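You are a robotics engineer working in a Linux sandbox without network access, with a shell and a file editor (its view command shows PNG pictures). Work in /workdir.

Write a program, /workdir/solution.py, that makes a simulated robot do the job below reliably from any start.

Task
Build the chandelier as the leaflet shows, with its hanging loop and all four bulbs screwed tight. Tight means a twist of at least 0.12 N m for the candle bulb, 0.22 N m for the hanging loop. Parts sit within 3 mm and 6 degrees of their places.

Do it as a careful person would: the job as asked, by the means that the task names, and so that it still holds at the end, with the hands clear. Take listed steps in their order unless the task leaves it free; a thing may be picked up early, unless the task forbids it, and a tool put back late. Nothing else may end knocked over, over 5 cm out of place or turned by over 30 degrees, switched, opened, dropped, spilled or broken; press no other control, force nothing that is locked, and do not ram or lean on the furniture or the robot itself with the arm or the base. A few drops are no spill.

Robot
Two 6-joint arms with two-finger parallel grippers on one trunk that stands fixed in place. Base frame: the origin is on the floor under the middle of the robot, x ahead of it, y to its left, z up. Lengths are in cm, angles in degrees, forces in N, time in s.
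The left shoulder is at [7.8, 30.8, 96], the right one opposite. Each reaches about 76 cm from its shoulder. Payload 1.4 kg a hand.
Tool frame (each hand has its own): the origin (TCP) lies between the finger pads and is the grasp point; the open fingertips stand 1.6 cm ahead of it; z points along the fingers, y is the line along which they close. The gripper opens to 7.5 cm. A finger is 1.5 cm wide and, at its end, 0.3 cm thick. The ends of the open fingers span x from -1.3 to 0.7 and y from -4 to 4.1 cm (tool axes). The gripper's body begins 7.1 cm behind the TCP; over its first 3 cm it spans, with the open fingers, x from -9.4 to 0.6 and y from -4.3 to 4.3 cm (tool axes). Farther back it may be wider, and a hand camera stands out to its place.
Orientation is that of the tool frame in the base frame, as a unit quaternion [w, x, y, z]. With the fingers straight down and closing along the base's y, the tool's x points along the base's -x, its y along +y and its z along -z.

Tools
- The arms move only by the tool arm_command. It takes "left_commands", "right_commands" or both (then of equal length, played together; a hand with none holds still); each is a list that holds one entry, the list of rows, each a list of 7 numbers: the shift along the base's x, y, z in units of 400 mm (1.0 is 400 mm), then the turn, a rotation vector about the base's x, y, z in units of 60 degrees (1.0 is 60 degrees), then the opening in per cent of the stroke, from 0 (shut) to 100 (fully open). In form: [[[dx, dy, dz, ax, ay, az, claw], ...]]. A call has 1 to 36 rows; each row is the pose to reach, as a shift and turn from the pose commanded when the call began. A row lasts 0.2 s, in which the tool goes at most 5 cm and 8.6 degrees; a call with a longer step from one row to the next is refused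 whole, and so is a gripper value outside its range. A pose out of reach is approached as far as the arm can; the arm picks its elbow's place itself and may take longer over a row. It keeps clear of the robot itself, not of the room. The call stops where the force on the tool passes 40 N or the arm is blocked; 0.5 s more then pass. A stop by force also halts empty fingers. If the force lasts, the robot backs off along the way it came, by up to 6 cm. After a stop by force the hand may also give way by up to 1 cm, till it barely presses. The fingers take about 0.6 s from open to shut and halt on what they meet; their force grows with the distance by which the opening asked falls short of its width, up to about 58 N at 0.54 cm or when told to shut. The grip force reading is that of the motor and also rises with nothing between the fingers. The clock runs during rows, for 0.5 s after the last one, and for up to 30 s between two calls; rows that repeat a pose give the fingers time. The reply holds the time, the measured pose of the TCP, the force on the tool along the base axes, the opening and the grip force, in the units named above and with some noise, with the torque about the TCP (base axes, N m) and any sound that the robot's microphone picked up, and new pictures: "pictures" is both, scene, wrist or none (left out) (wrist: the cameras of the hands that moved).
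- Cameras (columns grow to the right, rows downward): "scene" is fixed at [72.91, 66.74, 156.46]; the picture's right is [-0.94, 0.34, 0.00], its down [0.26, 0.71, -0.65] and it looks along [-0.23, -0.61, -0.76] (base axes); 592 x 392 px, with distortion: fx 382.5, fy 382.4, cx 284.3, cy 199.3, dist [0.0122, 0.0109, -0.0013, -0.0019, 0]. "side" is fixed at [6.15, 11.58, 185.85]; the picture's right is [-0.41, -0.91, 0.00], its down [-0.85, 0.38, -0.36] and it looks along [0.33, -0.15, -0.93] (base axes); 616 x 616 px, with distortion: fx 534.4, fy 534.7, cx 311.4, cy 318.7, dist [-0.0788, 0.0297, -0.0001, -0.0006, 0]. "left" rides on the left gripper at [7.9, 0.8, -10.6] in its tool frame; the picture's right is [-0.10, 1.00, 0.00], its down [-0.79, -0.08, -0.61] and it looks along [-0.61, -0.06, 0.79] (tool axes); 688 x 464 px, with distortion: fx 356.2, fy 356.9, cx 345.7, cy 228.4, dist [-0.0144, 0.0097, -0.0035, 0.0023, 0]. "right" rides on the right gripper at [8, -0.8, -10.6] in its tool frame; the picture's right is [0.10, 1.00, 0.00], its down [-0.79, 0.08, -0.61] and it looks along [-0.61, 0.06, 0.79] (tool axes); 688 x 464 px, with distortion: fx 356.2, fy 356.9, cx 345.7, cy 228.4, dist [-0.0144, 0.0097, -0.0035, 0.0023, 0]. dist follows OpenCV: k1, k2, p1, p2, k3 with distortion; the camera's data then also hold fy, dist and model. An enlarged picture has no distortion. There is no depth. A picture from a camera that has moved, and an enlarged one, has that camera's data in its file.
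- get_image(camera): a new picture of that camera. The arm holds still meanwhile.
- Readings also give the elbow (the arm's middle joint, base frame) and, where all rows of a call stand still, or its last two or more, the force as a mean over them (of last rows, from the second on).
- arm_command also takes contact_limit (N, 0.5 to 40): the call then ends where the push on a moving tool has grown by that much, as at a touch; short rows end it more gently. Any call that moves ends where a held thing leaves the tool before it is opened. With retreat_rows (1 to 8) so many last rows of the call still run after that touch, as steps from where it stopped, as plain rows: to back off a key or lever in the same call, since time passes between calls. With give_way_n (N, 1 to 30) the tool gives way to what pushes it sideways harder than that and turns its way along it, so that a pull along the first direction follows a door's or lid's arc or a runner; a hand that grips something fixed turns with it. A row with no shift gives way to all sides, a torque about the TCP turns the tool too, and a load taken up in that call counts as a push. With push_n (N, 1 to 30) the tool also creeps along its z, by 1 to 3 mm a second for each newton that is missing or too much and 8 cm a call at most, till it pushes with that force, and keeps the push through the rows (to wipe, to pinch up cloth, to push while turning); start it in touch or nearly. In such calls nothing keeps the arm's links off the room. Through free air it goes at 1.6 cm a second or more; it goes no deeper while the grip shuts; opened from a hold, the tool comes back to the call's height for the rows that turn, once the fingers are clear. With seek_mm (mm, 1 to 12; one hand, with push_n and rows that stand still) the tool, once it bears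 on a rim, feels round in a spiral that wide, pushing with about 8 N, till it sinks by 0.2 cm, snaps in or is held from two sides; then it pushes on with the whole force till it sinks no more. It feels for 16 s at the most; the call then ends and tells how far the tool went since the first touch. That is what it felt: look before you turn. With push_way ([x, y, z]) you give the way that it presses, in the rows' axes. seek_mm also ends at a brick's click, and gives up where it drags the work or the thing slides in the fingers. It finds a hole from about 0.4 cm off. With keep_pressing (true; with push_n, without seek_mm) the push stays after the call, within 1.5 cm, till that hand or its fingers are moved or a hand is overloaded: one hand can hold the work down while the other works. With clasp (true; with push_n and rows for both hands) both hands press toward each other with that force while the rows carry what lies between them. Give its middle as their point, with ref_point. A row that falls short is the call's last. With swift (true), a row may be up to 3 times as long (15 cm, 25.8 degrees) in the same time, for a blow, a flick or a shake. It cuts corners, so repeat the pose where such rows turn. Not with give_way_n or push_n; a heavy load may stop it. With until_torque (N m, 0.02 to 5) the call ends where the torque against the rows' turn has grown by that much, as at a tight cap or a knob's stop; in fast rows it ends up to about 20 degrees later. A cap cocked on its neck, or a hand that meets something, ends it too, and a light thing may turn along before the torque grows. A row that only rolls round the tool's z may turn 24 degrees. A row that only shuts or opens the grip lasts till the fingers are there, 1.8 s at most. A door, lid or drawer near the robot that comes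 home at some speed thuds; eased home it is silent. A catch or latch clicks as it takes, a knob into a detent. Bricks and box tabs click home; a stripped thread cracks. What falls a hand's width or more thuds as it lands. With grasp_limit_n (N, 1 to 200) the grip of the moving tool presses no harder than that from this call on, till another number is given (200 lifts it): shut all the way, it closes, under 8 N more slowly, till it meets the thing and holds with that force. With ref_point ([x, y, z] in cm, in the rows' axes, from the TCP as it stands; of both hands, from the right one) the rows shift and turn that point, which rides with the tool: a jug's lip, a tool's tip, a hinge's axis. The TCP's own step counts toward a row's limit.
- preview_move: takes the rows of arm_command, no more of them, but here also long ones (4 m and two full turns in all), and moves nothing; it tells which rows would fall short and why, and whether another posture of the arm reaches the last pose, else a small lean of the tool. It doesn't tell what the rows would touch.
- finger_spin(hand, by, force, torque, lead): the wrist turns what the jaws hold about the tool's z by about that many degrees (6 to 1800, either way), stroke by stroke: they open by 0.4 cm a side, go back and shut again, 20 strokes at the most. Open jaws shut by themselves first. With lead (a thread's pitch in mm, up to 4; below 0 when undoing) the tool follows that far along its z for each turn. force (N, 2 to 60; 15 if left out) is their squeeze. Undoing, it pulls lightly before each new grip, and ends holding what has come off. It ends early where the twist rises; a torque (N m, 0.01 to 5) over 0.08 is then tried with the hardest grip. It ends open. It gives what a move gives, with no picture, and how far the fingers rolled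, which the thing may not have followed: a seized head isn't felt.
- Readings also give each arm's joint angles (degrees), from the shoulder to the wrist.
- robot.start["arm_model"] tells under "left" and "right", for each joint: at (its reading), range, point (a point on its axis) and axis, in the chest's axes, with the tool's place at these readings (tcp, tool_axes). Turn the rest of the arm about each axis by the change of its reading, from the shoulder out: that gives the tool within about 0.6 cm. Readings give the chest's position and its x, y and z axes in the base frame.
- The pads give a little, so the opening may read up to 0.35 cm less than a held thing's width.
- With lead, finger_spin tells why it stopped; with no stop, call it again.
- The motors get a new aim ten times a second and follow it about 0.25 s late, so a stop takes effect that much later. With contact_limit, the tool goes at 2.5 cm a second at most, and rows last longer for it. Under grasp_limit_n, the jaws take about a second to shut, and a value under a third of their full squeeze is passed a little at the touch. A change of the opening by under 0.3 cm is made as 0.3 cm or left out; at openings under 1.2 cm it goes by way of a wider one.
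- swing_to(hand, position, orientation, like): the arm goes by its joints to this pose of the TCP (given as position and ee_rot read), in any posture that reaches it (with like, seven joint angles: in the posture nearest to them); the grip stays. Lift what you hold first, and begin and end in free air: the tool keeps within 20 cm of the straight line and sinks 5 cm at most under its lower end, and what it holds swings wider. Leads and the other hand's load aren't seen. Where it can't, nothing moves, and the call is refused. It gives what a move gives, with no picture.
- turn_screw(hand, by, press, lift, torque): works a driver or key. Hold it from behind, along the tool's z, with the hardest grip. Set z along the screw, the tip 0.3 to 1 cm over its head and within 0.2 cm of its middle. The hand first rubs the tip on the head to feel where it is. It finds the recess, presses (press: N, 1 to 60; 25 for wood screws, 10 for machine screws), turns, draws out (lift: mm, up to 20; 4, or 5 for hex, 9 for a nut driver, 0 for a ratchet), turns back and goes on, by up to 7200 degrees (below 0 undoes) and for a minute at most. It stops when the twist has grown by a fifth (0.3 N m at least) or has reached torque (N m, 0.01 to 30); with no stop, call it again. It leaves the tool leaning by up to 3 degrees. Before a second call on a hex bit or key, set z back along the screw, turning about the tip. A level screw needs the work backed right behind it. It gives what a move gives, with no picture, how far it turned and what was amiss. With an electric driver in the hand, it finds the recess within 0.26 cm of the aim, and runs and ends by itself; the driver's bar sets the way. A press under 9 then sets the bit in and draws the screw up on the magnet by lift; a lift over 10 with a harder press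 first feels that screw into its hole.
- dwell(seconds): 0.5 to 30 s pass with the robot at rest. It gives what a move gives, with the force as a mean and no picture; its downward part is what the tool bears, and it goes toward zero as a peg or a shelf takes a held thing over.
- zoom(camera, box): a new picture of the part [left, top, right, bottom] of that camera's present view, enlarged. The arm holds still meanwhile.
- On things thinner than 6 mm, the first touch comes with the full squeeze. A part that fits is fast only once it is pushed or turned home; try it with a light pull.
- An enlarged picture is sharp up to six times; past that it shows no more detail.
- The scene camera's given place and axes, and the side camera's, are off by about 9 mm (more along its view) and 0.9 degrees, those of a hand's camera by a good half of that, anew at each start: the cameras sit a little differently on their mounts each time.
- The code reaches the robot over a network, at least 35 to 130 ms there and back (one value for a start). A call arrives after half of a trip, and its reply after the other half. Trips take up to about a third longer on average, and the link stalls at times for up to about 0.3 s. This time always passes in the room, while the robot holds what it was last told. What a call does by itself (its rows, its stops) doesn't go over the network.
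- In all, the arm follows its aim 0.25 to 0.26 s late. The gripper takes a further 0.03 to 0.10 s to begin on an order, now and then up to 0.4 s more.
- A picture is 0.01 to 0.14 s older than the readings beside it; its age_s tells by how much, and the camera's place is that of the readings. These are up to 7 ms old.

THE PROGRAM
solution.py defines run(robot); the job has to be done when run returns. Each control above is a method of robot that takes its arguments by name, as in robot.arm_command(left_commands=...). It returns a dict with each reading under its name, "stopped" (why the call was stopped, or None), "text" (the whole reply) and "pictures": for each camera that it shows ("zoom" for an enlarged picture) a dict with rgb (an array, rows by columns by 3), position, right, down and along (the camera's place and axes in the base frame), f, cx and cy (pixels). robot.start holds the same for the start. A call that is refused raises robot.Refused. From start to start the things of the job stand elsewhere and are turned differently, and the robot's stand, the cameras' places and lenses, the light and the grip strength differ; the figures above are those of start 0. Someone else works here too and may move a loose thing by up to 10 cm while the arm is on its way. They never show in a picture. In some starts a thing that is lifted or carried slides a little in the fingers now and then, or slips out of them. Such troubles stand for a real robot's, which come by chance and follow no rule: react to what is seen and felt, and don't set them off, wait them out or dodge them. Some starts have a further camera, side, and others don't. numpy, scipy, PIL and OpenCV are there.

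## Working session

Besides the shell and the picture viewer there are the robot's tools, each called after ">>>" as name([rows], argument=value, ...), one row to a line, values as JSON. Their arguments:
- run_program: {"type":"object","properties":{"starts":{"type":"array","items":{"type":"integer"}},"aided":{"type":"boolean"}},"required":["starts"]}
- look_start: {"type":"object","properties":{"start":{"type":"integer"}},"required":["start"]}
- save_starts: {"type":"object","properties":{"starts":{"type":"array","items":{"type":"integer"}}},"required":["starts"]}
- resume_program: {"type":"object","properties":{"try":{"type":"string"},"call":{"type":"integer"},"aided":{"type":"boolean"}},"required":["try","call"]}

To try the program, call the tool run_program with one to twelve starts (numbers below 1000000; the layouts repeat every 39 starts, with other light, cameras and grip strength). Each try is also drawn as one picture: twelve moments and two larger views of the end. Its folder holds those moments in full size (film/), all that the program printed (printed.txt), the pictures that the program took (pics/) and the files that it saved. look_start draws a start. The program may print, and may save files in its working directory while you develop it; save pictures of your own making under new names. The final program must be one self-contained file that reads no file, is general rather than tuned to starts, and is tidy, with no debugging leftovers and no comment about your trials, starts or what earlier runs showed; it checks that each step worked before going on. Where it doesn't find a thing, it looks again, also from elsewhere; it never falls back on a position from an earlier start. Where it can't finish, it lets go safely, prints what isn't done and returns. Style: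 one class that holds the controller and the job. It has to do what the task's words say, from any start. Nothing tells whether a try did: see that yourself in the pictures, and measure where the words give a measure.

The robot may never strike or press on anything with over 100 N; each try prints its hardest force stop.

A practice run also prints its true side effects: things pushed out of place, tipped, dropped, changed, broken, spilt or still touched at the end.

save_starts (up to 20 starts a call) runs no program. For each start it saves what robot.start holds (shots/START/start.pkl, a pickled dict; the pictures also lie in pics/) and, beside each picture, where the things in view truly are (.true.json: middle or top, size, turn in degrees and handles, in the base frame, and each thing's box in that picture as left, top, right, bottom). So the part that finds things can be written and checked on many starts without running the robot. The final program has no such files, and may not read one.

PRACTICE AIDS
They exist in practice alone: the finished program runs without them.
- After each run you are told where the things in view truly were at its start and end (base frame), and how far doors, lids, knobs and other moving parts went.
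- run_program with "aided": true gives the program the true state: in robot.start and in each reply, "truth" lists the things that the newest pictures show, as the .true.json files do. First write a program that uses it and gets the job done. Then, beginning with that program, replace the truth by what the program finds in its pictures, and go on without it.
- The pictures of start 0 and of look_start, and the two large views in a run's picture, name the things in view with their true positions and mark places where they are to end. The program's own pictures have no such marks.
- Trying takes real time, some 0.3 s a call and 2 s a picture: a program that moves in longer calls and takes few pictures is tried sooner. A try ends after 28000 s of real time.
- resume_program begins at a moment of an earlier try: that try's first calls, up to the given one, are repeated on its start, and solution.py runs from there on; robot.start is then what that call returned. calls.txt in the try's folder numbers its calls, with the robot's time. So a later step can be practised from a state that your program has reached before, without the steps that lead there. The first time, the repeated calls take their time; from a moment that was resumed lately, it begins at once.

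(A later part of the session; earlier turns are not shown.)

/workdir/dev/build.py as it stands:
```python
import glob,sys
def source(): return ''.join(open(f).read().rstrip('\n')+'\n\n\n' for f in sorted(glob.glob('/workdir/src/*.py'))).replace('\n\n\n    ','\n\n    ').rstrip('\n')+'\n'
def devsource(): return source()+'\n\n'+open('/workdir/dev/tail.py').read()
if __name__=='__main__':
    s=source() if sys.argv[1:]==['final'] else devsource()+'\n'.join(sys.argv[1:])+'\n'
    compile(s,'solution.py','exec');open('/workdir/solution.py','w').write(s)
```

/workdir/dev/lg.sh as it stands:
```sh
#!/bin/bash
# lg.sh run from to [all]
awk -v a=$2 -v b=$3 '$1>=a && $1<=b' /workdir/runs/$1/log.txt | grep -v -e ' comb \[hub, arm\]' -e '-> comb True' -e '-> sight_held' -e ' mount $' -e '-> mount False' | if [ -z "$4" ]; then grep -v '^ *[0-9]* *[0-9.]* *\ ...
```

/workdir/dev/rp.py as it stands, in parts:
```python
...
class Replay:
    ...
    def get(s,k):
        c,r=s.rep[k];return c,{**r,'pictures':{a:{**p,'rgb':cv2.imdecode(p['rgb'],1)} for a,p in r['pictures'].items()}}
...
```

```bash
cd /workdir; cat src/j_plan.py src/e_parts.py
```

```text
    # ------------------------------------------------------------ planning

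    def rooms(self, hand, joints, tool_balls, obstacles):
        """For each posture, the room that the arm has to the table's top, to its ends and to each obstacle."""
        arm, table = self.arms[hand], self.table
        centres, radii = arm_balls(hand, joints, arm.errors, tool_balls)
        ends = np.minimum(centres[..., 1] - table.right, table.left - centres[..., 1]) + 1.5
        return np.c_[(centres[..., 2] - table.top - radii).min(1), (ends - radii).min(1),
                     clearances(centres, radii, [arm.trunk, *obstacles])]

    def stand_costs(self, hand, tools, lifts, opening, obstacles, least=0.3, costs=0.0):
        """What it costs the hand to be at each pose, at each of the lifts above it: infinite where it cannot."""
        costs = np.broadcast_to(costs, tools.shape[:-2]).astype(float).ravel()
        flat, balls = tools.reshape(-1, 4, 4), hand_balls(min(opening, STROKE))
        postures = np.zeros((len(lifts), len(flat), 6))
        for lift, joints in zip(lifts, postures):
            some = np.isfinite(costs)
            joints[some] = readings_for(hand, raised(flat[some], lift), self.arms[hand].errors)
            room = joint_room(joints[some])
            costs[some] += np.where(room > 2, 3 * np.exp(-np.abs(room) / 7) / len(lifts), np.inf)
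        for joints in postures:
            some = np.isfinite(costs)
            if some.any():
                rooms = self.rooms(hand, joints[some], balls, obstacles) - least
                rooms[:, 0] += 0.2
                crowding = np.exp(-np.abs(rooms) / 0.6) @ np.r_[1.0, np.full(rooms.shape[1] - 1, 3.0)]
                costs[some] += np.where(rooms.min(1) > 0, crowding, np.inf)
        return costs.reshape(tools.shape[:-2])

    def pick_costs(self, hand, item, frames, obstacles):
        """For a thing at each of these poses: the cost of each grasp, and the opening that it takes."""
        grasps = grasps_of(item.kind)
        tools = frames[..., None, None, None, :, :] @ grasps.tools
        steep = np.where(tools[..., 2, 2] < -0.5, grasps.costs, np.inf)
        costs, openings, width = np.full(steep.shape, np.inf), np.zeros(steep.shape), girth(item.kind, item.frame)
        for extra, least, penalty in ((2.4, 0.3, 0.0), (1.1, 0.3, 1.0), (0.6, -0.15, 8.0)):
            open_to = np.where(costs > penalty + 1.5, steep + penalty, np.inf)
            if penalty < 2 or costs.min() > penalty:
                these = self.stand_costs(hand, tools, (0, hover_over(item)), width + extra, obstacles, least, open_to)
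                costs, openings = np.minimum(costs, these), np.where(these < costs, width + extra, openings)
        return costs, openings

    def ease(self, item, obstacles):
        """The cost of the best grasp of a thing by either hand."""
        return min(self.pick_costs(hand, item, item.frame, obstacles)[0].min() for hand in SIDE)

    def seat_costs(self, hand, place, frame, obstacles):
        """For a seat at this pose and each grasp: the cost, the drop, and the yaw by which the part is turned there."""
        grasps = grasps_of(place.kind)
        tools, opening = frame @ grasps.tools, girth(place.kind, frame) + 1.2
        sensible = np.isfinite(grasps.costs).any(-1, keepdims=True) & (np.abs(TILTS[:, None]) <= 90)
        above = self.stand_costs(hand, tools, [place.mouth + HOVER], opening, obstacles, costs=np.where(sensible, 0, np.inf))
        costs = np.array([self.stand_costs(hand, tools, [drop], opening, obstacles, costs=above) + 0.25 * drop
                          for drop in place.drops])
        costs, drops = costs.min(0), np.array(place.drops)[costs.argmin(0)]
        if place.kind is ARM:
            return costs, drops, np.zeros(costs.shape)
        best = np.broadcast_to(costs.argmin(-1)[..., None], costs.shape)
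        return np.take_along_axis(costs, best, -1), np.take_along_axis(drops, best, -1), YAWS[best] - YAWS

    def others(self, item):
        return [other for other in self.things if other is not item]

    def seat_pose(self, place, site=None):
        """Where a seat is, or would be with the hub at a site."""
        if site is None:
            return self.base_of(place).frame @ place.frame
        return (site @ place.base.frame if place.base else site) @ place.frame

    def built(self, site, sort=None):
        """The chandelier at a site as it stands when the turn of this kind has come."""
        steps = itertools.takewhile(lambda step: step[0].kind is not sort, self.steps)
        return [thing(HUB, site)] + [thing(place.kind, self.seat_pose(place, site)) for step in steps for place in step]

    def choose(self, items, places):
        """The best way to bring one of these parts to one of these empty seats, such that the others stay possible."""
        sort = places[0].kind
        plans = [[Record(cost=np.inf, item=item, seat=place) for place in places] for item in items]
        for hand in SIDE:
            picks = [self.pick_costs(hand, item, item.frame, self.others(item)) for item in items]
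            fixed = [item for item in self.things if item.kind is not sort or item.seat]
            for column, place in enumerate(places if any(np.isfinite(pick[0]).any() for pick in picks) else ()):
                costs, drops, yaws = self.seat_costs(hand, place, self.seat_pose(place), fixed)
                for row, (pick, openings) in enumerate(picks):
                    total = pick + costs + 0.3 * self.arms[hand].parked + (items[row].seat.effort if items[row].seat else 0)
                    total += self.setbacks * (self.random.uniform(0, 1.5, len(YAWS)) + self.random.uniform())
                    best, plan = np.unravel_index(total.argmin(), total.shape), plans[row][column]
                    if total[best] < plan.cost:
                        vars(plan).update(cost=total[best], hand=hand, grasp=grasps_of(sort).tools[best],
                                          opening=openings[best], drop=drops[best], yaw=yaws[best])
        pairs = zip(*linear_sum_assignment([[min(plan.cost, 40) for plan in row] for row in plans]))
        return min((plans[row][column] for row, column in pairs), key=lambda plan: plan.cost)

    def choose_spot(self, item, places, site, reserved=()):
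        """The best way to set a part down elsewhere, from where it can be brought to one of the seats."""
        sort, grasps = item.kind, grasps_of(item.kind)
        later = [other for other in self.others(item) if other is not self.hub and not other.seat] + self.built(site, sort)
        around = later + self.group()
        fixed = [other for other in later if other.kind is not sort]
        picks = {hand: self.pick_costs(hand, item, item.frame, self.others(item)) for hand in SIDE}
        usable = {hand: np.min([self.seat_costs(hand, place, self.seat_pose(place, site), fixed)[0] for place in places], 0)
                  for hand in SIDE}
        hands = [hand for hand in SIDE if np.isfinite(picks[hand][0]).any()]
        rest = min(sort.rests + sort.fallen, key=lambda rest: abs(rest[2, 2] - item.frame[2, 2]))
        turns = about(2, [0.0] if is_round(sort, rest) else YAWS)
        grid = np.mgrid[self.table.near + 7:62:2.0, self.table.right + 9:self.table.left - 9:2.0].reshape(2, -1).T
        grid = np.c_[grid, np.full(len(grid), TABLE)]
        size = np.linalg.norm(carry(rest, sort.shape.skin)[:, :2], axis=1).max()
        room = clearances(grid[:, None] + 2 * Z, np.array([size]), [*around, *reserved, *self.built(site)]).min(1)
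        reach = {hand: np.linalg.norm(grid - foot(hand) * (1, 1, 0) - TABLE * Z, axis=1) for hand in SIDE}
        worth = np.where(room > 1.2, 4 * np.exp(-np.abs(room) / 2), np.inf) + np.linalg.norm(grid - middle_of(item), axis=1) / 40
        for some in (hands, [hand for hand in SIDE if np.isfinite(usable[hand]).any()]):
            worth += np.min([((reach[hand] - 38) / 14) ** 4 for hand in some] or [np.inf], 0)
        best = Record(cost=np.inf)
        for count in range(24):
            spot = worth.argmin()
            if np.isinf(worth[spot]) or best.cost < 6 + count / 2 and count > 3:
                break
            frames = poses(grid[spot], turns) @ rest
            there = {hand: self.pick_costs(hand, item, frames, around)[0] for hand in SIDE}
            onward = np.min([(there[hand] + usable[hand]).reshape(len(frames), -1).min(1) for hand in SIDE], 0)
            for hand in hands:
                put = there[hand] if sort.period else there[hand].min(-1, keepdims=True)
                total = picks[hand][0] + put + np.minimum(onward, 30)[:, None, None, None] + worth[spot]
                index = np.unravel_index(total.argmin(), total.shape)
                if total[index] < best.cost:
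                    spin = 0 if sort.period else YAWS[there[hand][index[:3]].argmin()] - YAWS[index[3]]
                    best = Record(cost=total[index], item=item, hand=hand, grasp=grasps.tools[index[1:]],
                                  opening=picks[hand][1][index[1:]], holder=None,
                                  goal=frames[index[0]] @ pose(axes=turn(Z * spin)))
            worth[np.linalg.norm(grid - grid[spot], axis=1) < 5] = np.inf
        return best

    def choose_strokes(self, sort, frame, obstacles):
        """The hand and tilt that turn a standing part about its axis best, and the yaws that the strokes may take."""
        yaws, opening = np.arange(0, 360, 5.0), 2 * np.abs(sort.shape.skin[:, :2]).max() + 1.6
        tilts = np.array([0.0, -8, 8, -16, 16, -25, 25, -35, 35])
        tools, best = turning_tools(sort, frame, yaws, tilts[:, None]), Record(cost=np.inf)
        for hand in SIDE:
            low = self.stand_costs(hand, tools, [0], opening, obstacles, 0.5)
            entries = self.stand_costs(hand, tools, [4.5], opening, obstacles, costs=low)
            for tilt, costs, entry in zip(tilts, low, entries):
                order = np.roll(np.arange(len(yaws)), -np.isinf(costs).argmax())
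                for possible, run in itertools.groupby(order, lambda k: np.isfinite(costs[k])):
                    run = list(run)
                    cost = 100 / len(run) + abs(tilt) / 10 + 0.2 * entry[run].min() + 0.3 * self.arms[hand].parked
                    cost += 3 * (5 * len(run) <= sort.period)
                    if possible and len(run) > 8 and cost < best.cost:
                        best = Record(cost=cost, hand=hand, tilt=tilt, opening=opening, low=yaws[run[0]],
                                      high=yaws[run[0]] + 5 * (len(run) - 1), entry=yaws[run[0]] + 5 * entry[run].argmin())
        return best

    def choose_slide(self, site):
        """The best way to slide the hub to a site, and the poses that it passes."""
        hub, best = self.hub, Record(cost=np.inf)
        fixed = [item for item in self.others(hub) if item.kind is ARM or not item.kind.grips]
        step = gap(site, hub.frame)
        for hand in SIDE:
            pick, openings = self.pick_costs(hand, hub, hub.frame, self.others(hub))
            for angle in wrap(step[5], 90) + np.array([-90, 0, 90]):
                frames = np.array([nudge(hub.frame, np.r_[step[:2], 0, 0, 0, angle] * share) for share in np.linspace(0, 1, 5)])
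                total = pick + abs(angle) / 60
                for frame in frames[1:]:
                    total = self.stand_costs(hand, frame @ grasps_of(HUB).tools, (0, 3), 3.4, fixed, 1.0, total)
                index = np.unravel_index(total.argmin(), total.shape)
                if total[index] < best.cost:
                    best = Record(cost=total[index], item=hub, hand=hand, grasp=grasps_of(HUB).tools[index],
                                  opening=openings[index], goal=frames[-1])
        return best

    def choose_rake(self, item):
        """The best way to press the fingertips on a part's top and draw it toward the arm."""
        top = np.r_[middle_of(item)[:2], carry(item.frame, item.shape.skin)[:, 2].max()]
        tilts, leans = np.arange(-45, 46, 7.5)[:, None, None], np.arange(-60, 61, 7.5)[:, None]
        axes, best = aim(YAWS, tilts, leans).reshape(-1, 3, 3), Record(cost=np.inf)
        tools = poses(top - 1.6 * axes[..., 2], axes)
        for hand in SIDE:
            pull = 6 * unit((foot(hand) - top) * (1, 1, 0))
            costs = 6 * (1 + axes[:, 2, 2]) + 2 * np.abs(axes[:, 2, 0])
            for shift in (0 * pull, pull):
                costs = self.stand_costs(hand, pose(shift) @ tools, (0, 3), 0.0, self.others(item), costs=costs)
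            if costs.min() < best.cost:
                best = Record(cost=costs.min(), hand=hand, tool=tools[costs.argmin()], pull=pull)
        return best

    def choose_site(self):
        """Where to build: clear of what is fixed, within easy reach, and with little to be moved for it."""
        hub, arms = self.hub, self.steps[0]
        x, y, yaw = np.mgrid[self.table.near + 9:52:1.5, -27:27.1:1.5, 0:90:15].reshape(3, -1)
        sites = np.vstack([hub.frame[None], poses(np.c_[x, y, np.full(len(x), TABLE)], about(2, yaw))])
        spokes = np.array([place.frame[:3, 0] for place in arms])
        balls = np.vstack([(0, 0, 2, 5.2), np.c_[8 * spokes + 4 * Z, [1.5] * 4], np.c_[12.6 * spokes + 3 * Z, [2.7] * 4]])
        centres = balls[:, :3] @ sites[:, :3, :3].transpose(0, 2, 1) + sites[:, None, :3, 3]
        way = sites[:, :3, 3] - hub.frame[:3, 3]
        lane = hub.frame[:3, 3] + 2 * Z + way[:, None] * np.linspace(0.1, 1, 8)[:, None]
        around = self.others(hub)
        movable = np.array([bool(item.kind.grips) and item.kind is not ARM for item in around])
        room, lane_room = clearances(centres, balls[:, 3], around), clearances(lane, np.full(8, 5.2), around)
        lane_room[0] = FIELD_REACH
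        tubes = centres[:, 5:, :2]
        reach = np.array([np.linalg.norm(tubes - foot(hand)[:2], axis=2) for hand in SIDE])
        rack = next(item for item in self.things if item.kind is ARM)
        rack_hand = int(rack.frame[1, 3] < 0)
        edge = tubes[..., 0].min(1) - self.table.near
        slack = np.r_[0.0, np.ones(len(x))]
        costs = ((np.maximum(reach.min(0) - 41, 0) / 4) ** 2).sum(1) + ((np.maximum(reach[rack_hand] - 48, 0) / 5) ** 2).sum(1)
        costs += (np.maximum(24 - tubes[..., 0], 0) ** 2).sum(1) / 12 + 3 * np.exp(-np.abs(room[:, ~movable].min(1)) / 1.5)
        costs += (np.minimum(room - 1.5, lane_room - 1.2)[:, movable] < 0).sum(1) + slack * (3 + np.linalg.norm(way, axis=1) / 20)
        costs[(edge < 1.3 + 1.5 * slack) | (room[:, ~movable].min(1) < 0.5 + slack) | (lane_room[:, ~movable].min(1) < 0.3)] = np.inf
        fixed = [item for item, loose in zip(around, movable) if not loose]
        hand = list(SIDE)[rack_hand]
        picks = [self.pick_costs(hand, item, item.frame, [other for other in fixed if other is not item])[0]
                 for item in fixed if item.kind is ARM]
        best = Record(cost=np.inf, start=None)
        for _ in range(12):
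            index = costs.argmin()
            if costs[index] >= best.cost:
                break
            site, cost = sites[index], costs[index]
            costs[(np.linalg.norm(way - way[index], axis=1) < 2.5) & (np.abs(wrap(np.r_[1e3, yaw] - np.r_[1e3, yaw][index], 90)) < 16) & (slack == slack[index])] = np.inf
            built = self.built(site)
            seats = [self.seat_costs(hand, place, self.seat_pose(place, site), fixed + built[:1])[0] for place in arms]
            ways = np.array([[min((pick + seat).min(), 14) for seat in seats] for pick in picks])
            cost += 0.4 * np.maximum(ways[linear_sum_assignment(ways)] - 4, 0).sum()
            for place in (place for step in self.steps for place in step if cost < best.cost):
                frame = self.seat_pose(place, site)
                if place.thread:
                    standing = [item for item in built + fixed if length(item.frame[:3, 3] - frame[:3, 3]) > 0.1]
                    cost += 0.2 * self.choose_strokes(place.kind, frame, standing).cost
            slide = self.choose_slide(site) if index and cost < best.cost else None
            if cost < best.cost and (not slide or np.isfinite(slide.cost)):
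                best = Record(cost=cost, frame=site, start=hub.frame, stays=not index)
        return best
# ---------------------------------------------------------------- the kit

TABLE = 74.0
ON_TABLE = (1.0, 1.0, 0.01, 0.02, 0.02, 10.0)
IN_HAND = (0.3, 0.1, 0.3, 1.5, 6.0, 2.0)
HUB_TOP, STEM_TOP, SLOT_AT = 3.56, 18.4, 3.0
TUBE_AT, TUBE_TOP, TENON_FOOT = 9.6, 12.2, 1.5
RACK_TOP, RACK_PITCH, BLOCK_TOP, BLOCK_HOLE_AT = 0.6, 5.2, 1.9, 3.2
PIN = 1.39
# A thread: the twist (N m) that it needs, its pitch, the turns (degrees) that take it home, and the squeeze (N) for it.
LOOP_THREAD = Record(twist=0.22, pitch=0.18, home=1440, squeeze=40)
BULB_THREAD = Record(twist=0.12, pitch=0.26, home=1080, squeeze=28)
RACK_PLACES = [pose([0, (k - 1.5) * RACK_PITCH, RACK_TOP]) for k in range(4)]
BLOCK_HOLES = [pose(turn(Z * 90 * k) @ (X + Y) * BLOCK_HOLE_AT) for k in range(4)]


def lying(along, height, dip, roll=0.0):
    """The rest of a part on its side: the point along its axis lies at this height and the axis dips toward x."""
    return pose(height * Z, turn(Y * (90 + dip)) @ turn(Z * roll)) @ pose(-along * Z)


def upturned(height):
    return pose(height * Z, turn(X * 180))


def kind(name, count, shape, rests, period=0, grips=(), squeeze=40, weight=0.0, tip=(0, 0, 0), peg=False, fallen=(),
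         tone=(0.0, 9.0), yaws=None, wide=0.0):
    """A sort of thing. It looks the same when turned about its z by the period, or by any angle if that is 0.

    It is found in one of its rests, or in a fallen one after a mishap. A grip is the point on an upright axis
    where the pads meet it, how far ahead of the TCP that lies, and its width there. Squeeze and weight are in N.
    The tip is the middle of the face that meets its seat first: the end of a peg, or else the mouth of a bore.
    The tone bounds its lightness as a share of the table's, and the yaws how it may be turned.
    It is given as wide if it is wider above its grip.
    """
    return Record(name=name, count=count, shape=shape, rests=rests, period=period, grips=grips, squeeze=squeeze,
                  weight=weight, tip=np.array(tip, float), peg=peg, fallen=list(fallen), tone=tone, yaws=yaws,
                  wide=wide, grasps=None)


def hub_shape():
    corners = [(SLOT_AT + 1.03 * a, 0.63 * b, HUB_TOP) for a, b in ((-1, -1), (1, -1), (1, 1), (-1, 1))]
    slot = [line(corners[k - 1], corners[k], Z, 8 if k % 2 else 5) for k in range(4)]
    return union(lathe([(0, 0), (5.17, 0), (5.17, HUB_TOP), (0, HUB_TOP)], [1, 2]),
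                 lathe([(0, HUB_TOP), (0.49, HUB_TOP), (0.49, STEM_TOP - 1.2), (0.49, STEM_TOP - 0.6), (0.49, STEM_TOP),
                        (0, STEM_TOP)], []), marks(ring(0.49, STEM_TOP, 20)),
                 *[marks(*slot, frame=pose(axes=turn(Z * 90 * k))) for k in range(4)])


def arm_shape():
    tube = pose(TUBE_AT * X)
    profile = [(0, 0), (0.88, 0), (0.88, 5.17), (1.35, 5.17), (1.35, 5.57), (0.88, 5.57), (0.88, TUBE_TOP),
               (0.62, TUBE_TOP), (0.62, 10.9), (0, 10.9)]
    return union(lathe(profile, [1, 3, 4, 5, 6, 7], tube), marks(ring(0.88, 10.6), frame=tube),
                 box((-0.95, -0.575, 3.65), (TUBE_AT, 0.575, 4.75)), box((-1.0, -0.57, TENON_FOOT), (1.0, 0.57, 3.65)))


def loop_shape():
    angles = np.radians(np.arange(15, 360, 30))
    return union(lathe([(0.55, 0), (1.36, 0), (1.36, 2.0), (0, 2.0), (0, 1.3), (0.55, 1.3)], [0, 1, 2]),
                 lathe(np.c_[1.68 + 0.37 * np.cos(angles), 0.37 * np.sin(angles)], [], pose(3.58 * Z, turn(X * 90))))


def block_shape():
    hole = ring(0.67, BLOCK_TOP)
    hole[:, 6:9] = Z
    return union(box((-5.5, -5.5, 0), (5.5, 5.5, BLOCK_TOP)), *[marks(hole, frame=place) for place in BLOCK_HOLES])


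def rack_shape():
    pockets = [hull(list(itertools.product((-1.8, 1.8), (y - 1.4, y + 1.4), (0, 3.0))))
               for y in (np.arange(4) - 1.5) * RACK_PITCH]
    return union(box((-2.5, -10.3, 0), (10.8, 10.3, RACK_TOP)), *pockets)


def round_shape(profile, creases):
    return union(lathe(profile, creases))


STANDING = [np.eye(4)]
HUB = kind("hub", 1, hub_shape(), STANDING, 90, [((0, 0, z), 0.0, 0.98) for z in (13.5, 16.0, 9.0)], 200)
ARM = kind("arm", 4, arm_shape(), [pose(RACK_TOP * Z - 5 * X)], 360,
           [((TUBE_AT, 0, 10.2), 0.0, 1.76), ((TUBE_AT, 0, 11.0), 0.3, 1.76)], 200, 1.3, TENON_FOOT * Z, True,
           [lying(5.4, 1.1, 0.0, roll) for roll in (90, -90)])
COVER = kind("hub cover", 1,
             round_shape([(0.57, 0), (4.39, 0), (4.39, 0.39), (1.6, 1.3), (1.6, 3.0), (0.57, 3.0)], [1, 2, 3, 4, 5]),
             STANDING, 0, [((0, 0, 2.4), 0.7, 3.2)], weight=1.0)
COLUMN = kind("oak column", 1,
              round_shape([(0.57, 0), (1.21, 0), (1.74, 1.46), (2.0, 2.92), (1.61, 5.36), (1.2, 7.8), (0.57, 7.8)],
                          [0, 1, 5, 6]),
              STANDING, 0, [((0, 0, 2.92), 0.2, 4.0)], weight=0.4, fallen=[lying(2.92, 2.0, 9.0)])
COLLAR = kind("brass collar", 1, round_shape([(0.57, 0), (1.8, 0), (1.8, 1.09), (0.9, 1.6), (0.57, 1.6)], [0, 1, 2, 4]),
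              STANDING, 0, [((0, 0, 0.9), 0.9, 3.6), ((0, 0, 1.1), 1.0, 3.6)], weight=0.4)
LOOP = kind("hanging loop", 1, loop_shape(), [lying(2.5, 1.11, 15.7, 90.0)], 180, [((0, 0, 0.85), 0.5, 2.72)],
            weight=0.4, fallen=STANDING, tone=(0.0, 0.58), wide=4.1)
CUP = kind("candle cup", 4,
           round_shape([(0.97, 0), (2.32, 0), (2.65, 0.75), (2.65, 1.7), (2.34, 1.7), (2.34, 1.2), (0.97, 1.2)],
                       [0, 1, 3, 4, 5, 6]),
           STANDING, 0, [((0, 0, 1.3), 0.7, 5.3)], weight=0.4)
SLEEVE = kind("candle sleeve", 4, round_shape([(0.97, 0), (1.25, 0), (1.25, 5.2), (0.97, 5.2)], [0, 1, 2, 3]),
              STANDING, 0, [((0, 0, 3.0), 0.0, 2.5)], 20, 0.1, fallen=[lying(2.6, 1.25, 0.0)])
BULB = kind("candle bulb", 4,
            union(lathe([(0, 0), (0.5, 0), (0.5, PIN), (0.9, PIN), (1.455, 2.78), (1.67, 4.0), (1.62, 5.2), (1.31, 6.5),
                         (0.77, 8.0), (0.15, 9.1), (0, 9.1)], [1, 2, 3]), marks(blunt_ring(0.15, 9.1, 36))),
            [lying(4.5, 1.64, 2.6)], 0, [((0, 0, 4.4), 0.4, 3.34), ((0, 0, 4.4), 0.9, 3.34)], 42, 0.25, peg=True,
            tone=(0.7, 9.0))
BLOCK = kind("bulb block", 1, block_shape(), STANDING, 90)
RACK = kind("rack", 1, rack_shape(), STANDING, 360)
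FULL_RACK = kind("rack of arms", 1, union(RACK.shape, *[moved(ARM.shape, place) for place in RACK_PLACES]),
                 [pose(-5 * X)], 360)
LEAFLET = kind("leaflet", 1, union(box((0, -21.1, 0), (0.3, 21.1, 31.4), 1.5)), [pose(0.2 * Z, turn(Y * 30))], 360,
               yaws=(-16, 16))
AT_START = (HUB, FULL_RACK, COVER, COLUMN, COLLAR, LOOP, CUP, SLEEVE, BULB, BLOCK)


def seat(sort, base, frame, mouth, drops=(), thread=None):
    """A part's place in the frame of its base, which is the hub or the part on another seat.

    The part first meets the base when it is higher by the mouth. It is let go at one of the drops above its place,
    or where its thread begins."""
    return Record(kind=sort, base=base, frame=frame, mouth=mouth, drops=drops or (mouth - 0.5,), thread=thread,
                  part=None, effort=0.0, tries=0, turned=0.0, done=False)


def leaflet_steps():
    """The seats in the leaflet's order, step by step."""
    def on_stem(sort, height, *more):
        return [seat(sort, None, pose(height * Z), STEM_TOP - height, *more)]

    def on_tubes(sort, height, *more):
        return [seat(sort, arm, pose([TUBE_AT, 0, height]), TUBE_TOP - height, *more) for arm in arms]

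    arms = [seat(ARM, None, pose(axes=turn(Z * 90 * k)) @ pose(SLOT_AT * X), HUB_TOP - TENON_FOOT, (0.0,)) for k in range(4)]
    return [arms, on_stem(COVER, 4.75, (0.8, 2.6, 4.4)), on_stem(COLUMN, 7.75, (0.5, 2.2)), on_stem(COLLAR, 15.55, (0.4,)),
            on_stem(LOOP, 17.15, (), LOOP_THREAD), on_tubes(CUP, 5.57, (0.5, 1.8)), on_tubes(SLEEVE, 6.77, (0.5, 1.8)),
            on_tubes(BULB, TUBE_TOP - 1.36, (), BULB_THREAD)]


def thing(sort, frame, holder=None):
    """A thing of a kind: loose, standing in a holder, or on a seat of the chandelier."""
    return Record(kind=sort, shape=sort.shape, frame=frame, holder=holder, seat=None, rating=0.0, sightings=0.0)


def middle_of(item):
    return carry(item.frame, item.shape.middle)


def overlap(one, other):
    """How deep two things lie in each other; below zero, about how far they are apart."""
    apart = length(middle_of(one) - middle_of(other))
    if apart > one.shape.radius + other.shape.radius + FIELD_REACH or one.holder is other or other.holder is one:
        return -FIELD_REACH
    room = [distance_to(b.shape, carry(inverse(b.frame) @ a.frame, np.vstack([a.shape.skin, a.shape.middle]))).min()
            for a, b in ((one, other), (other, one))]
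    return -min(*room, apart - 2.0)


def is_upright(frame):
    return abs(frame[2, 2]) > 0.95


def is_round(sort, frame):
    """Whether turning the thing about the vertical changes nothing."""
    return not sort.period and is_upright(frame)


# ---------------------------------------------------------------- the hands

MOUNT = {"left": pose([7.952, 0.755, -10.654], turn([-28.4, -31.38, 91.76])),
         "right": pose([7.961, -0.774, -10.623], turn([-30.57, -27.7, 81.11]))}


def hand_shape(opening):
    """What the hand hides from its own camera."""
    finger = np.array([(-0.8, 0, 1.7), (0.9, 0, 1.7), (0.9, 0.7, 1.7), (-0.8, 0.7, 1.7), (0.9, 0, -7), (0.9, 3.3, -7),
                       (-9.5, 0, -5.3), (-9.5, 3, -5.3), (0.9, 1.2, -1.3)]) + (opening / 2 - 0.15) * Y
    return union(hull(finger), hull(finger * (1, -1, 1)), hull(list(itertools.product((-9.6, 0.8), (-7, 7), (-6.3, -12)))))
```

```bash
cd /workdir/dev; cat > /tmp/q.py <<'E'
from rp import *
np.set_printoptions(precision=2,suppress=True,linewidth=200)
for run,ns in (('029_start10',range(779,786)),('027_start48',list(range(803,808))+list(range(835,840)))):
    r=Replay(run,0)
    for n in ns:
        c,x=r.rep[n]
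        h='right'
        print(run,n,c,x.get('t'),np.array(x[h+'_joint angles']) if h+'_joint angles' in x else None,x.get(h+'_force'),x.get(h+'_torque'),x.get(h+'_opening'),(x.get('stopped') or '')[:60])
        if x.get('stopped'): print(x['text'][:1200])
E
PYTHONPATH=$PYTHONPATH:. python /tmp/q.py; W=220 ./lg.sh 027_start48 800 806 all;  W=220 ./lg.sh 027_start48 830 839 all
```

```text
029_start10 779 arm_command 1520.1 [ 12.3  17.6   0.  133.6 -29.8  28.1 -27.3] [-1.2, -0.6, 4.2] [-0.02, 0.06, -0.01] 3.2 
029_start10 780 arm_command 1522.1 [ 12.8  17.9   0.  133.3 -30.2  28.5 -26.8] [-2.2, -1.5, 1.9] [0.04, -0.02, 0.01] 3.2 
029_start10 781 arm_command 1523.9 [ 13.3  18.6   0.  133.1 -31.4  28.7 -26.1] [-2.2, -1.5, 1.4] [0.04, -0.08, 0.02] 3.2 
029_start10 782 arm_command 1525.6 [ 13.6  19.    0.  132.7 -30.4  28.9 -26.2] [-1.3, 0.2, 0.7] [0.04, -0.09, -0.04] 3.2 
029_start10 783 arm_command 1526.8 [ 13.1  19.7   0.  133.7 -34.6  27.9 -24.6] [-0.1, -0.3, 1.6] [0.03, -0.03, 0.01] 3.2 stopped in row 3 (right hand): the force on the tool passed 
t: 1526.8
left_position: [17.2, 41.21, 104.09]
left_ee_rot: [0.199, -0.376, 0.902, 0.081]
left_force: [-0.5, 0.7, 0.1]
left_torque: [0.0, -0.01, 0.04]
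left_opening: 4.91
left_grasp_force: 0.2
left_joint angles: [-45.3, -35.4, 0.0, 115.3, 75.3, 89.9, 0.0]
left_elbow: [-3.4, 20.52, 117.5]
right_position: [41.84, -7.44, 90.04]
right_ee_rot: [0.478, -0.487, 0.613, 0.398]
right_force: [-0.1, -0.3, 1.6]
right_torque: [0.03, -0.03, 0.01]
right_opening: 3.2
right_grasp_force: 38.8
right_joint angles: [13.1, 19.7, 0.0, 133.7, -34.6, 27.9, -24.6]
right_elbow: [16.6, -27.5, 120.9]
right joints allow a turn about the tool's z of: [140.0, -90.0]
chest position: [0.01, -0.01, 96.01]
chest axes: [[1.0, 0.0, 0.0], [0.0, 1.0, 0.0], [0.0, 0.0, 1.0]]
stops so far: 1, the hardest at 40 N
stopped in row 3 (right hand): the force on the tool passed its limit at 40 N (the readings are from after the stop); the commanded pose is now the measured one
029_start10 784 arm_command 1527.5 [ 13.1  19.7   0.  133.7 -34.5  28.  -24.6] [-0.9, -0.3, 0.5] [0.02, -0.03, 0.02] 3.2 
029_start10 785 arm_command 1528.9 [ 12.8  15.8   0.  132.4 -29.3  27.8 -24.4] [-0.5, -0.8, -3.6] [0.0, -0.05, -0.02] 3.2 
027_start48 803 get_image None None None None None 
027_start48 804 arm_command 1495.7 [-41.3  36.2   0.  150.9 -69.4  64.7 -13.5] [-5.1, 3.5, 23.3] [0.9, 3.71, -0.01] 3.17 
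027_start48 805 arm_command 1497.5 [-41.6  36.1   0.  151.1 -69.7  65.4 -12.3] [-1.2, 1.2, 2.8] [0.23, 0.75, -0.22] 3.17 stopped in row 7 (right hand): the force on the tool passed 
t: 1497.5
left_position: [17.51, 41.04, 104.04]
left_ee_rot: [0.196, -0.374, 0.903, 0.074]
left_force: [0.2, 0.2, 0.7]
left_torque: [0.01, 0.0, -0.02]
left_opening: 4.92
left_grasp_force: 0.0
left_joint angles: [-44.5, -34.8, 0.0, 115.0, 75.5, 89.5, 0.6]
left_elbow: [-3.3, 20.81, 117.7]
right_position: [39.04, -51.19, 77.84]
right_ee_rot: [0.534, 0.104, 0.837, -0.067]
right_force: [-1.2, 1.2, 2.8]
right_torque: [0.23, 0.75, -0.22]
right_opening: 3.17
right_grasp_force: 21.2
right_joint angles: [-41.6, 36.1, 0.0, 151.1, -69.7, 65.4, -12.3]
right_elbow: [19.21, -41.7, 117.3]
right joints allow a turn about the tool's z of: [100.0, -80.0]
chest position: [-0.02, 0.02, 96.01]
chest axes: [[1.0, 0.0, 0.0], [0.0, 1.0, -0.0001], [0.0, 0.0001, 1.0]]
stops so far: 1, the hardest at 50 N
stopped in row 7 (right hand): the force on the tool passed its limit at 50 N (the readings are from after the stop); the commanded pose is now the measured one
027_start48 806 arm_command 1498.3 [-41.6  36.1   0.  151.1 -69.7  65.4 -12.4] [-1.1, 0.8, 3.9] [0.15, 0.65, -0.14] 3.17 
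027_start48 807 arm_command 1499.6 [-41.4  31.8   0.  151.7 -66.2  64.8 -12.8] [1.0, 1.1, -5.3] [-0.04, -0.06, -0.11] 3.17 
027_start48 835 zoom None None None None None 
027_start48 836 arm_command 1536.9 [14.7 38.4  0.  86.9 55.8 42.4 87.1] [0.0, -0.5, 2.2] [-0.05, 0.03, 0.03] 3.23 
027_start48 837 arm_command 1538.5 [14.7 38.7  0.  87.5 55.  42.4 87.2] [0.6, 0.0, 3.0] [-0.11, -0.02, 0.06] 3.23 
027_start48 838 arm_command 1541.3 [14.1 41.3  0.  86.9 55.3 37.7 85.9] [-0.1, -0.1, 0.5] [-0.01, -0.02, 0.03] 3.23 stopped in row 12 (right hand): the force on the tool passed
t: 1541.3
left_position: [17.5, 41.04, 104.04]
left_ee_rot: [0.196, -0.374, 0.903, 0.074]
left_force: [0.6, -0.2, -0.1]
left_torque: [0.02, 0.0, -0.01]
left_opening: 4.92
left_grasp_force: 0.1
left_joint angles: [-44.5, -34.8, 0.0, 115.0, 75.5, 89.5, 0.6]
left_elbow: [-3.3, 20.81, 117.7]
right_position: [42.12, -4.57, 91.35]
right_ee_rot: [-0.355, 0.537, 0.719, 0.262]
right_force: [-0.1, -0.1, 0.5]
right_torque: [-0.01, -0.02, 0.03]
right_opening: 3.23
right_grasp_force: 22.6
right_joint angles: [14.1, 41.3, 0.0, 86.9, 55.3, 37.7, 85.9]
right_elbow: [24.79, -25.3, 115.79]
right joints allow a turn about the tool's z of: [30.0, -210.0]
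chest position: [-0.02, 0.01, 96.01]
chest axes: [[1.0, 0.0, 0.0], [0.0, 1.0, 0.0], [0.0, 0.0, 1.0]]
stops so far: 2, the hardest at 50 N
stopped in row 12 (right hand): the force on the tool passed its limit at 40 N (the readings are from after the stop); the commanded pose is now the measured one
027_start48 839 arm_command 1542.1 [14.1 41.3  0.  86.9 55.3 37.7 85.9] [-0.6, 0.2, -1.1] [0.03, -0.01, 0.0] 3.23 
 800 1487.9 . r 4 [42.25 -5.55 92.94] miss [.13 .07 .02 .06 .12 -.14] [-1. . -2.] op 3.17 tip [.21 .35 1.73]
 800 1487.9 -> insert SETBACK the candle bulb does not go onto its seat cpu 5.3
 800 1487.9 -> mount SETBACK the candle bulb does not go onto its seat cpu 5.8
 800 1487.9 PRINT Setback: the candle bulb does not go onto its seat.
 801 1488.7 -> grip 3.17 
 801 1488.7 set_down
 802 1493.8 . r 22 [38.81 -51.36 79.89] miss [-.12 -.14 -.19 .02 .1 -.16] [1. -1. 2.] op 3.17 tip [1.29 -47.6 -8.68]
 803 1493.8 fit sight_held .57 share .88 [-.01 -.01 -.07 -.05 -.52 -.04]
 804 1495.7 . r 6 [38.51 -51.27 78.34] miss [-.09 -.07 .96 -.3 -.42 -.58] [-5. 4. 23.] op 3.17 tip [1.45 -47.66 -8.58]
 805 1497.5 ! stopped in row 7 (right hand): the force on the tool passed its limit at 50 N (the readings are from after the stop); the commanded pose is now the measured one stopped in row 7 (right hand): the force on t
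 805 1497.5 . r 9 [38.36 -51.57 78.4] miss [-.22 -.37 1.77 .34 -.57 -2.06] F[-. -. -.8] [-1. 1. 3.] op 3.17 tip [1.27 -48.07 -8.51]
 805 1497.5 -> set_down SETBACK the right arm was stopped: stopped in row 7 (right hand): the force on t 
 805 1497.5 PRINT Setback: the right arm was stopped: stopped in row 7 (right hand): the force on the tool passed its limit at 50 N (the readings are from after the stop); the commanded pose is now the measured one.
 806 1498.3 -> grip 3.17 
 830 1532.8 . r 4 [41.91 -4.83 93.01] miss [.02 .06 .11 .35 -.13 .2] [-1. 1. -3.] op 3.23 tip [-.17 .55 1.9]
 830 1532.8 feel_in
 832 1532.8 fit sight_held .78 share 1.38 [-.49 .03 -.19 -.29 -3.94 -.63]
 832 1532.8 fit sight_base .25 share 1.00 [.12 -.13 -. .03 .26 -1.27]
 832 1532.8 -> aim_at <[41.93 -5.14 84.82] tilt 0 yaw -61> 
 833 1534.8 . r 4 [41.86 -5.16 92.19] miss [.09 -.09 -.09 -.11 .26 -.19] [4. -1. .] op 3.23 tip [.2 -.31 .9]
 835 1534.8 fit sight_held .84 share 1.42 [-.09 .05 -.35 -.21 -2.13 -.47]
 835 1534.8 fit sight_base .44 share .36 [-.06 .04 -. -.01 -.02 -1.14]
 835 1534.8 -> aim_at <[41.73 -4.96 84.85] tilt 0 yaw -61> 
 836 1536.9 . r 5 [41.52 -4.81 91.48] miss [-.02 -.04 -.15 -.28 -.22 -.] [. -. 2.] op 3.23 tip [.14 -.27 .35]
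 837 1538.5 . r 5 [41.48 -4.82 91.07] miss [-.06 -.05 .14 -.3 -.08 .08] F[-. -. -1.2] [1. . 3.] op 3.23 tip [.09 -.28 -.06]
 837 1538.5 tip [.09 -.28 -.06]
 838 1541.3 ! stopped in row 12 (right hand): the force on the tool passed its limit at 40 N (the readings are from after the stop); the commanded pose is now the measured one stopped in row 12 (right hand): the force on
 838 1541.3 . r 16 [41.33 -4.41 90.74] miss [-.45 .66 .25 -1.93 -1.58 .6] F[-. . -1.2] [-. -. .] op 3.23 tip [-.15 .32 -.41]
 838 1541.3 -> feel_in SETBACK the right arm was stopped: stopped in row 12 (right hand): the force on cpu 1.0
 838 1541.3 -> insert SETBACK the right arm was stopped: stopped in row 12 (right hand): the force on cpu 2.5
 838 1541.3 -> mount SETBACK the right arm was stopped: stopped in row 12 (right hand): the force on cpu 2.8
 838 1541.3 PRINT Setback: the right arm was stopped: stopped in row 12 (right hand): the force on the tool passed its limit at 40 N (the readings are from after the stop); the commanded pose is now the measured one.
 839 1542.1 -> grip 3.23 
```

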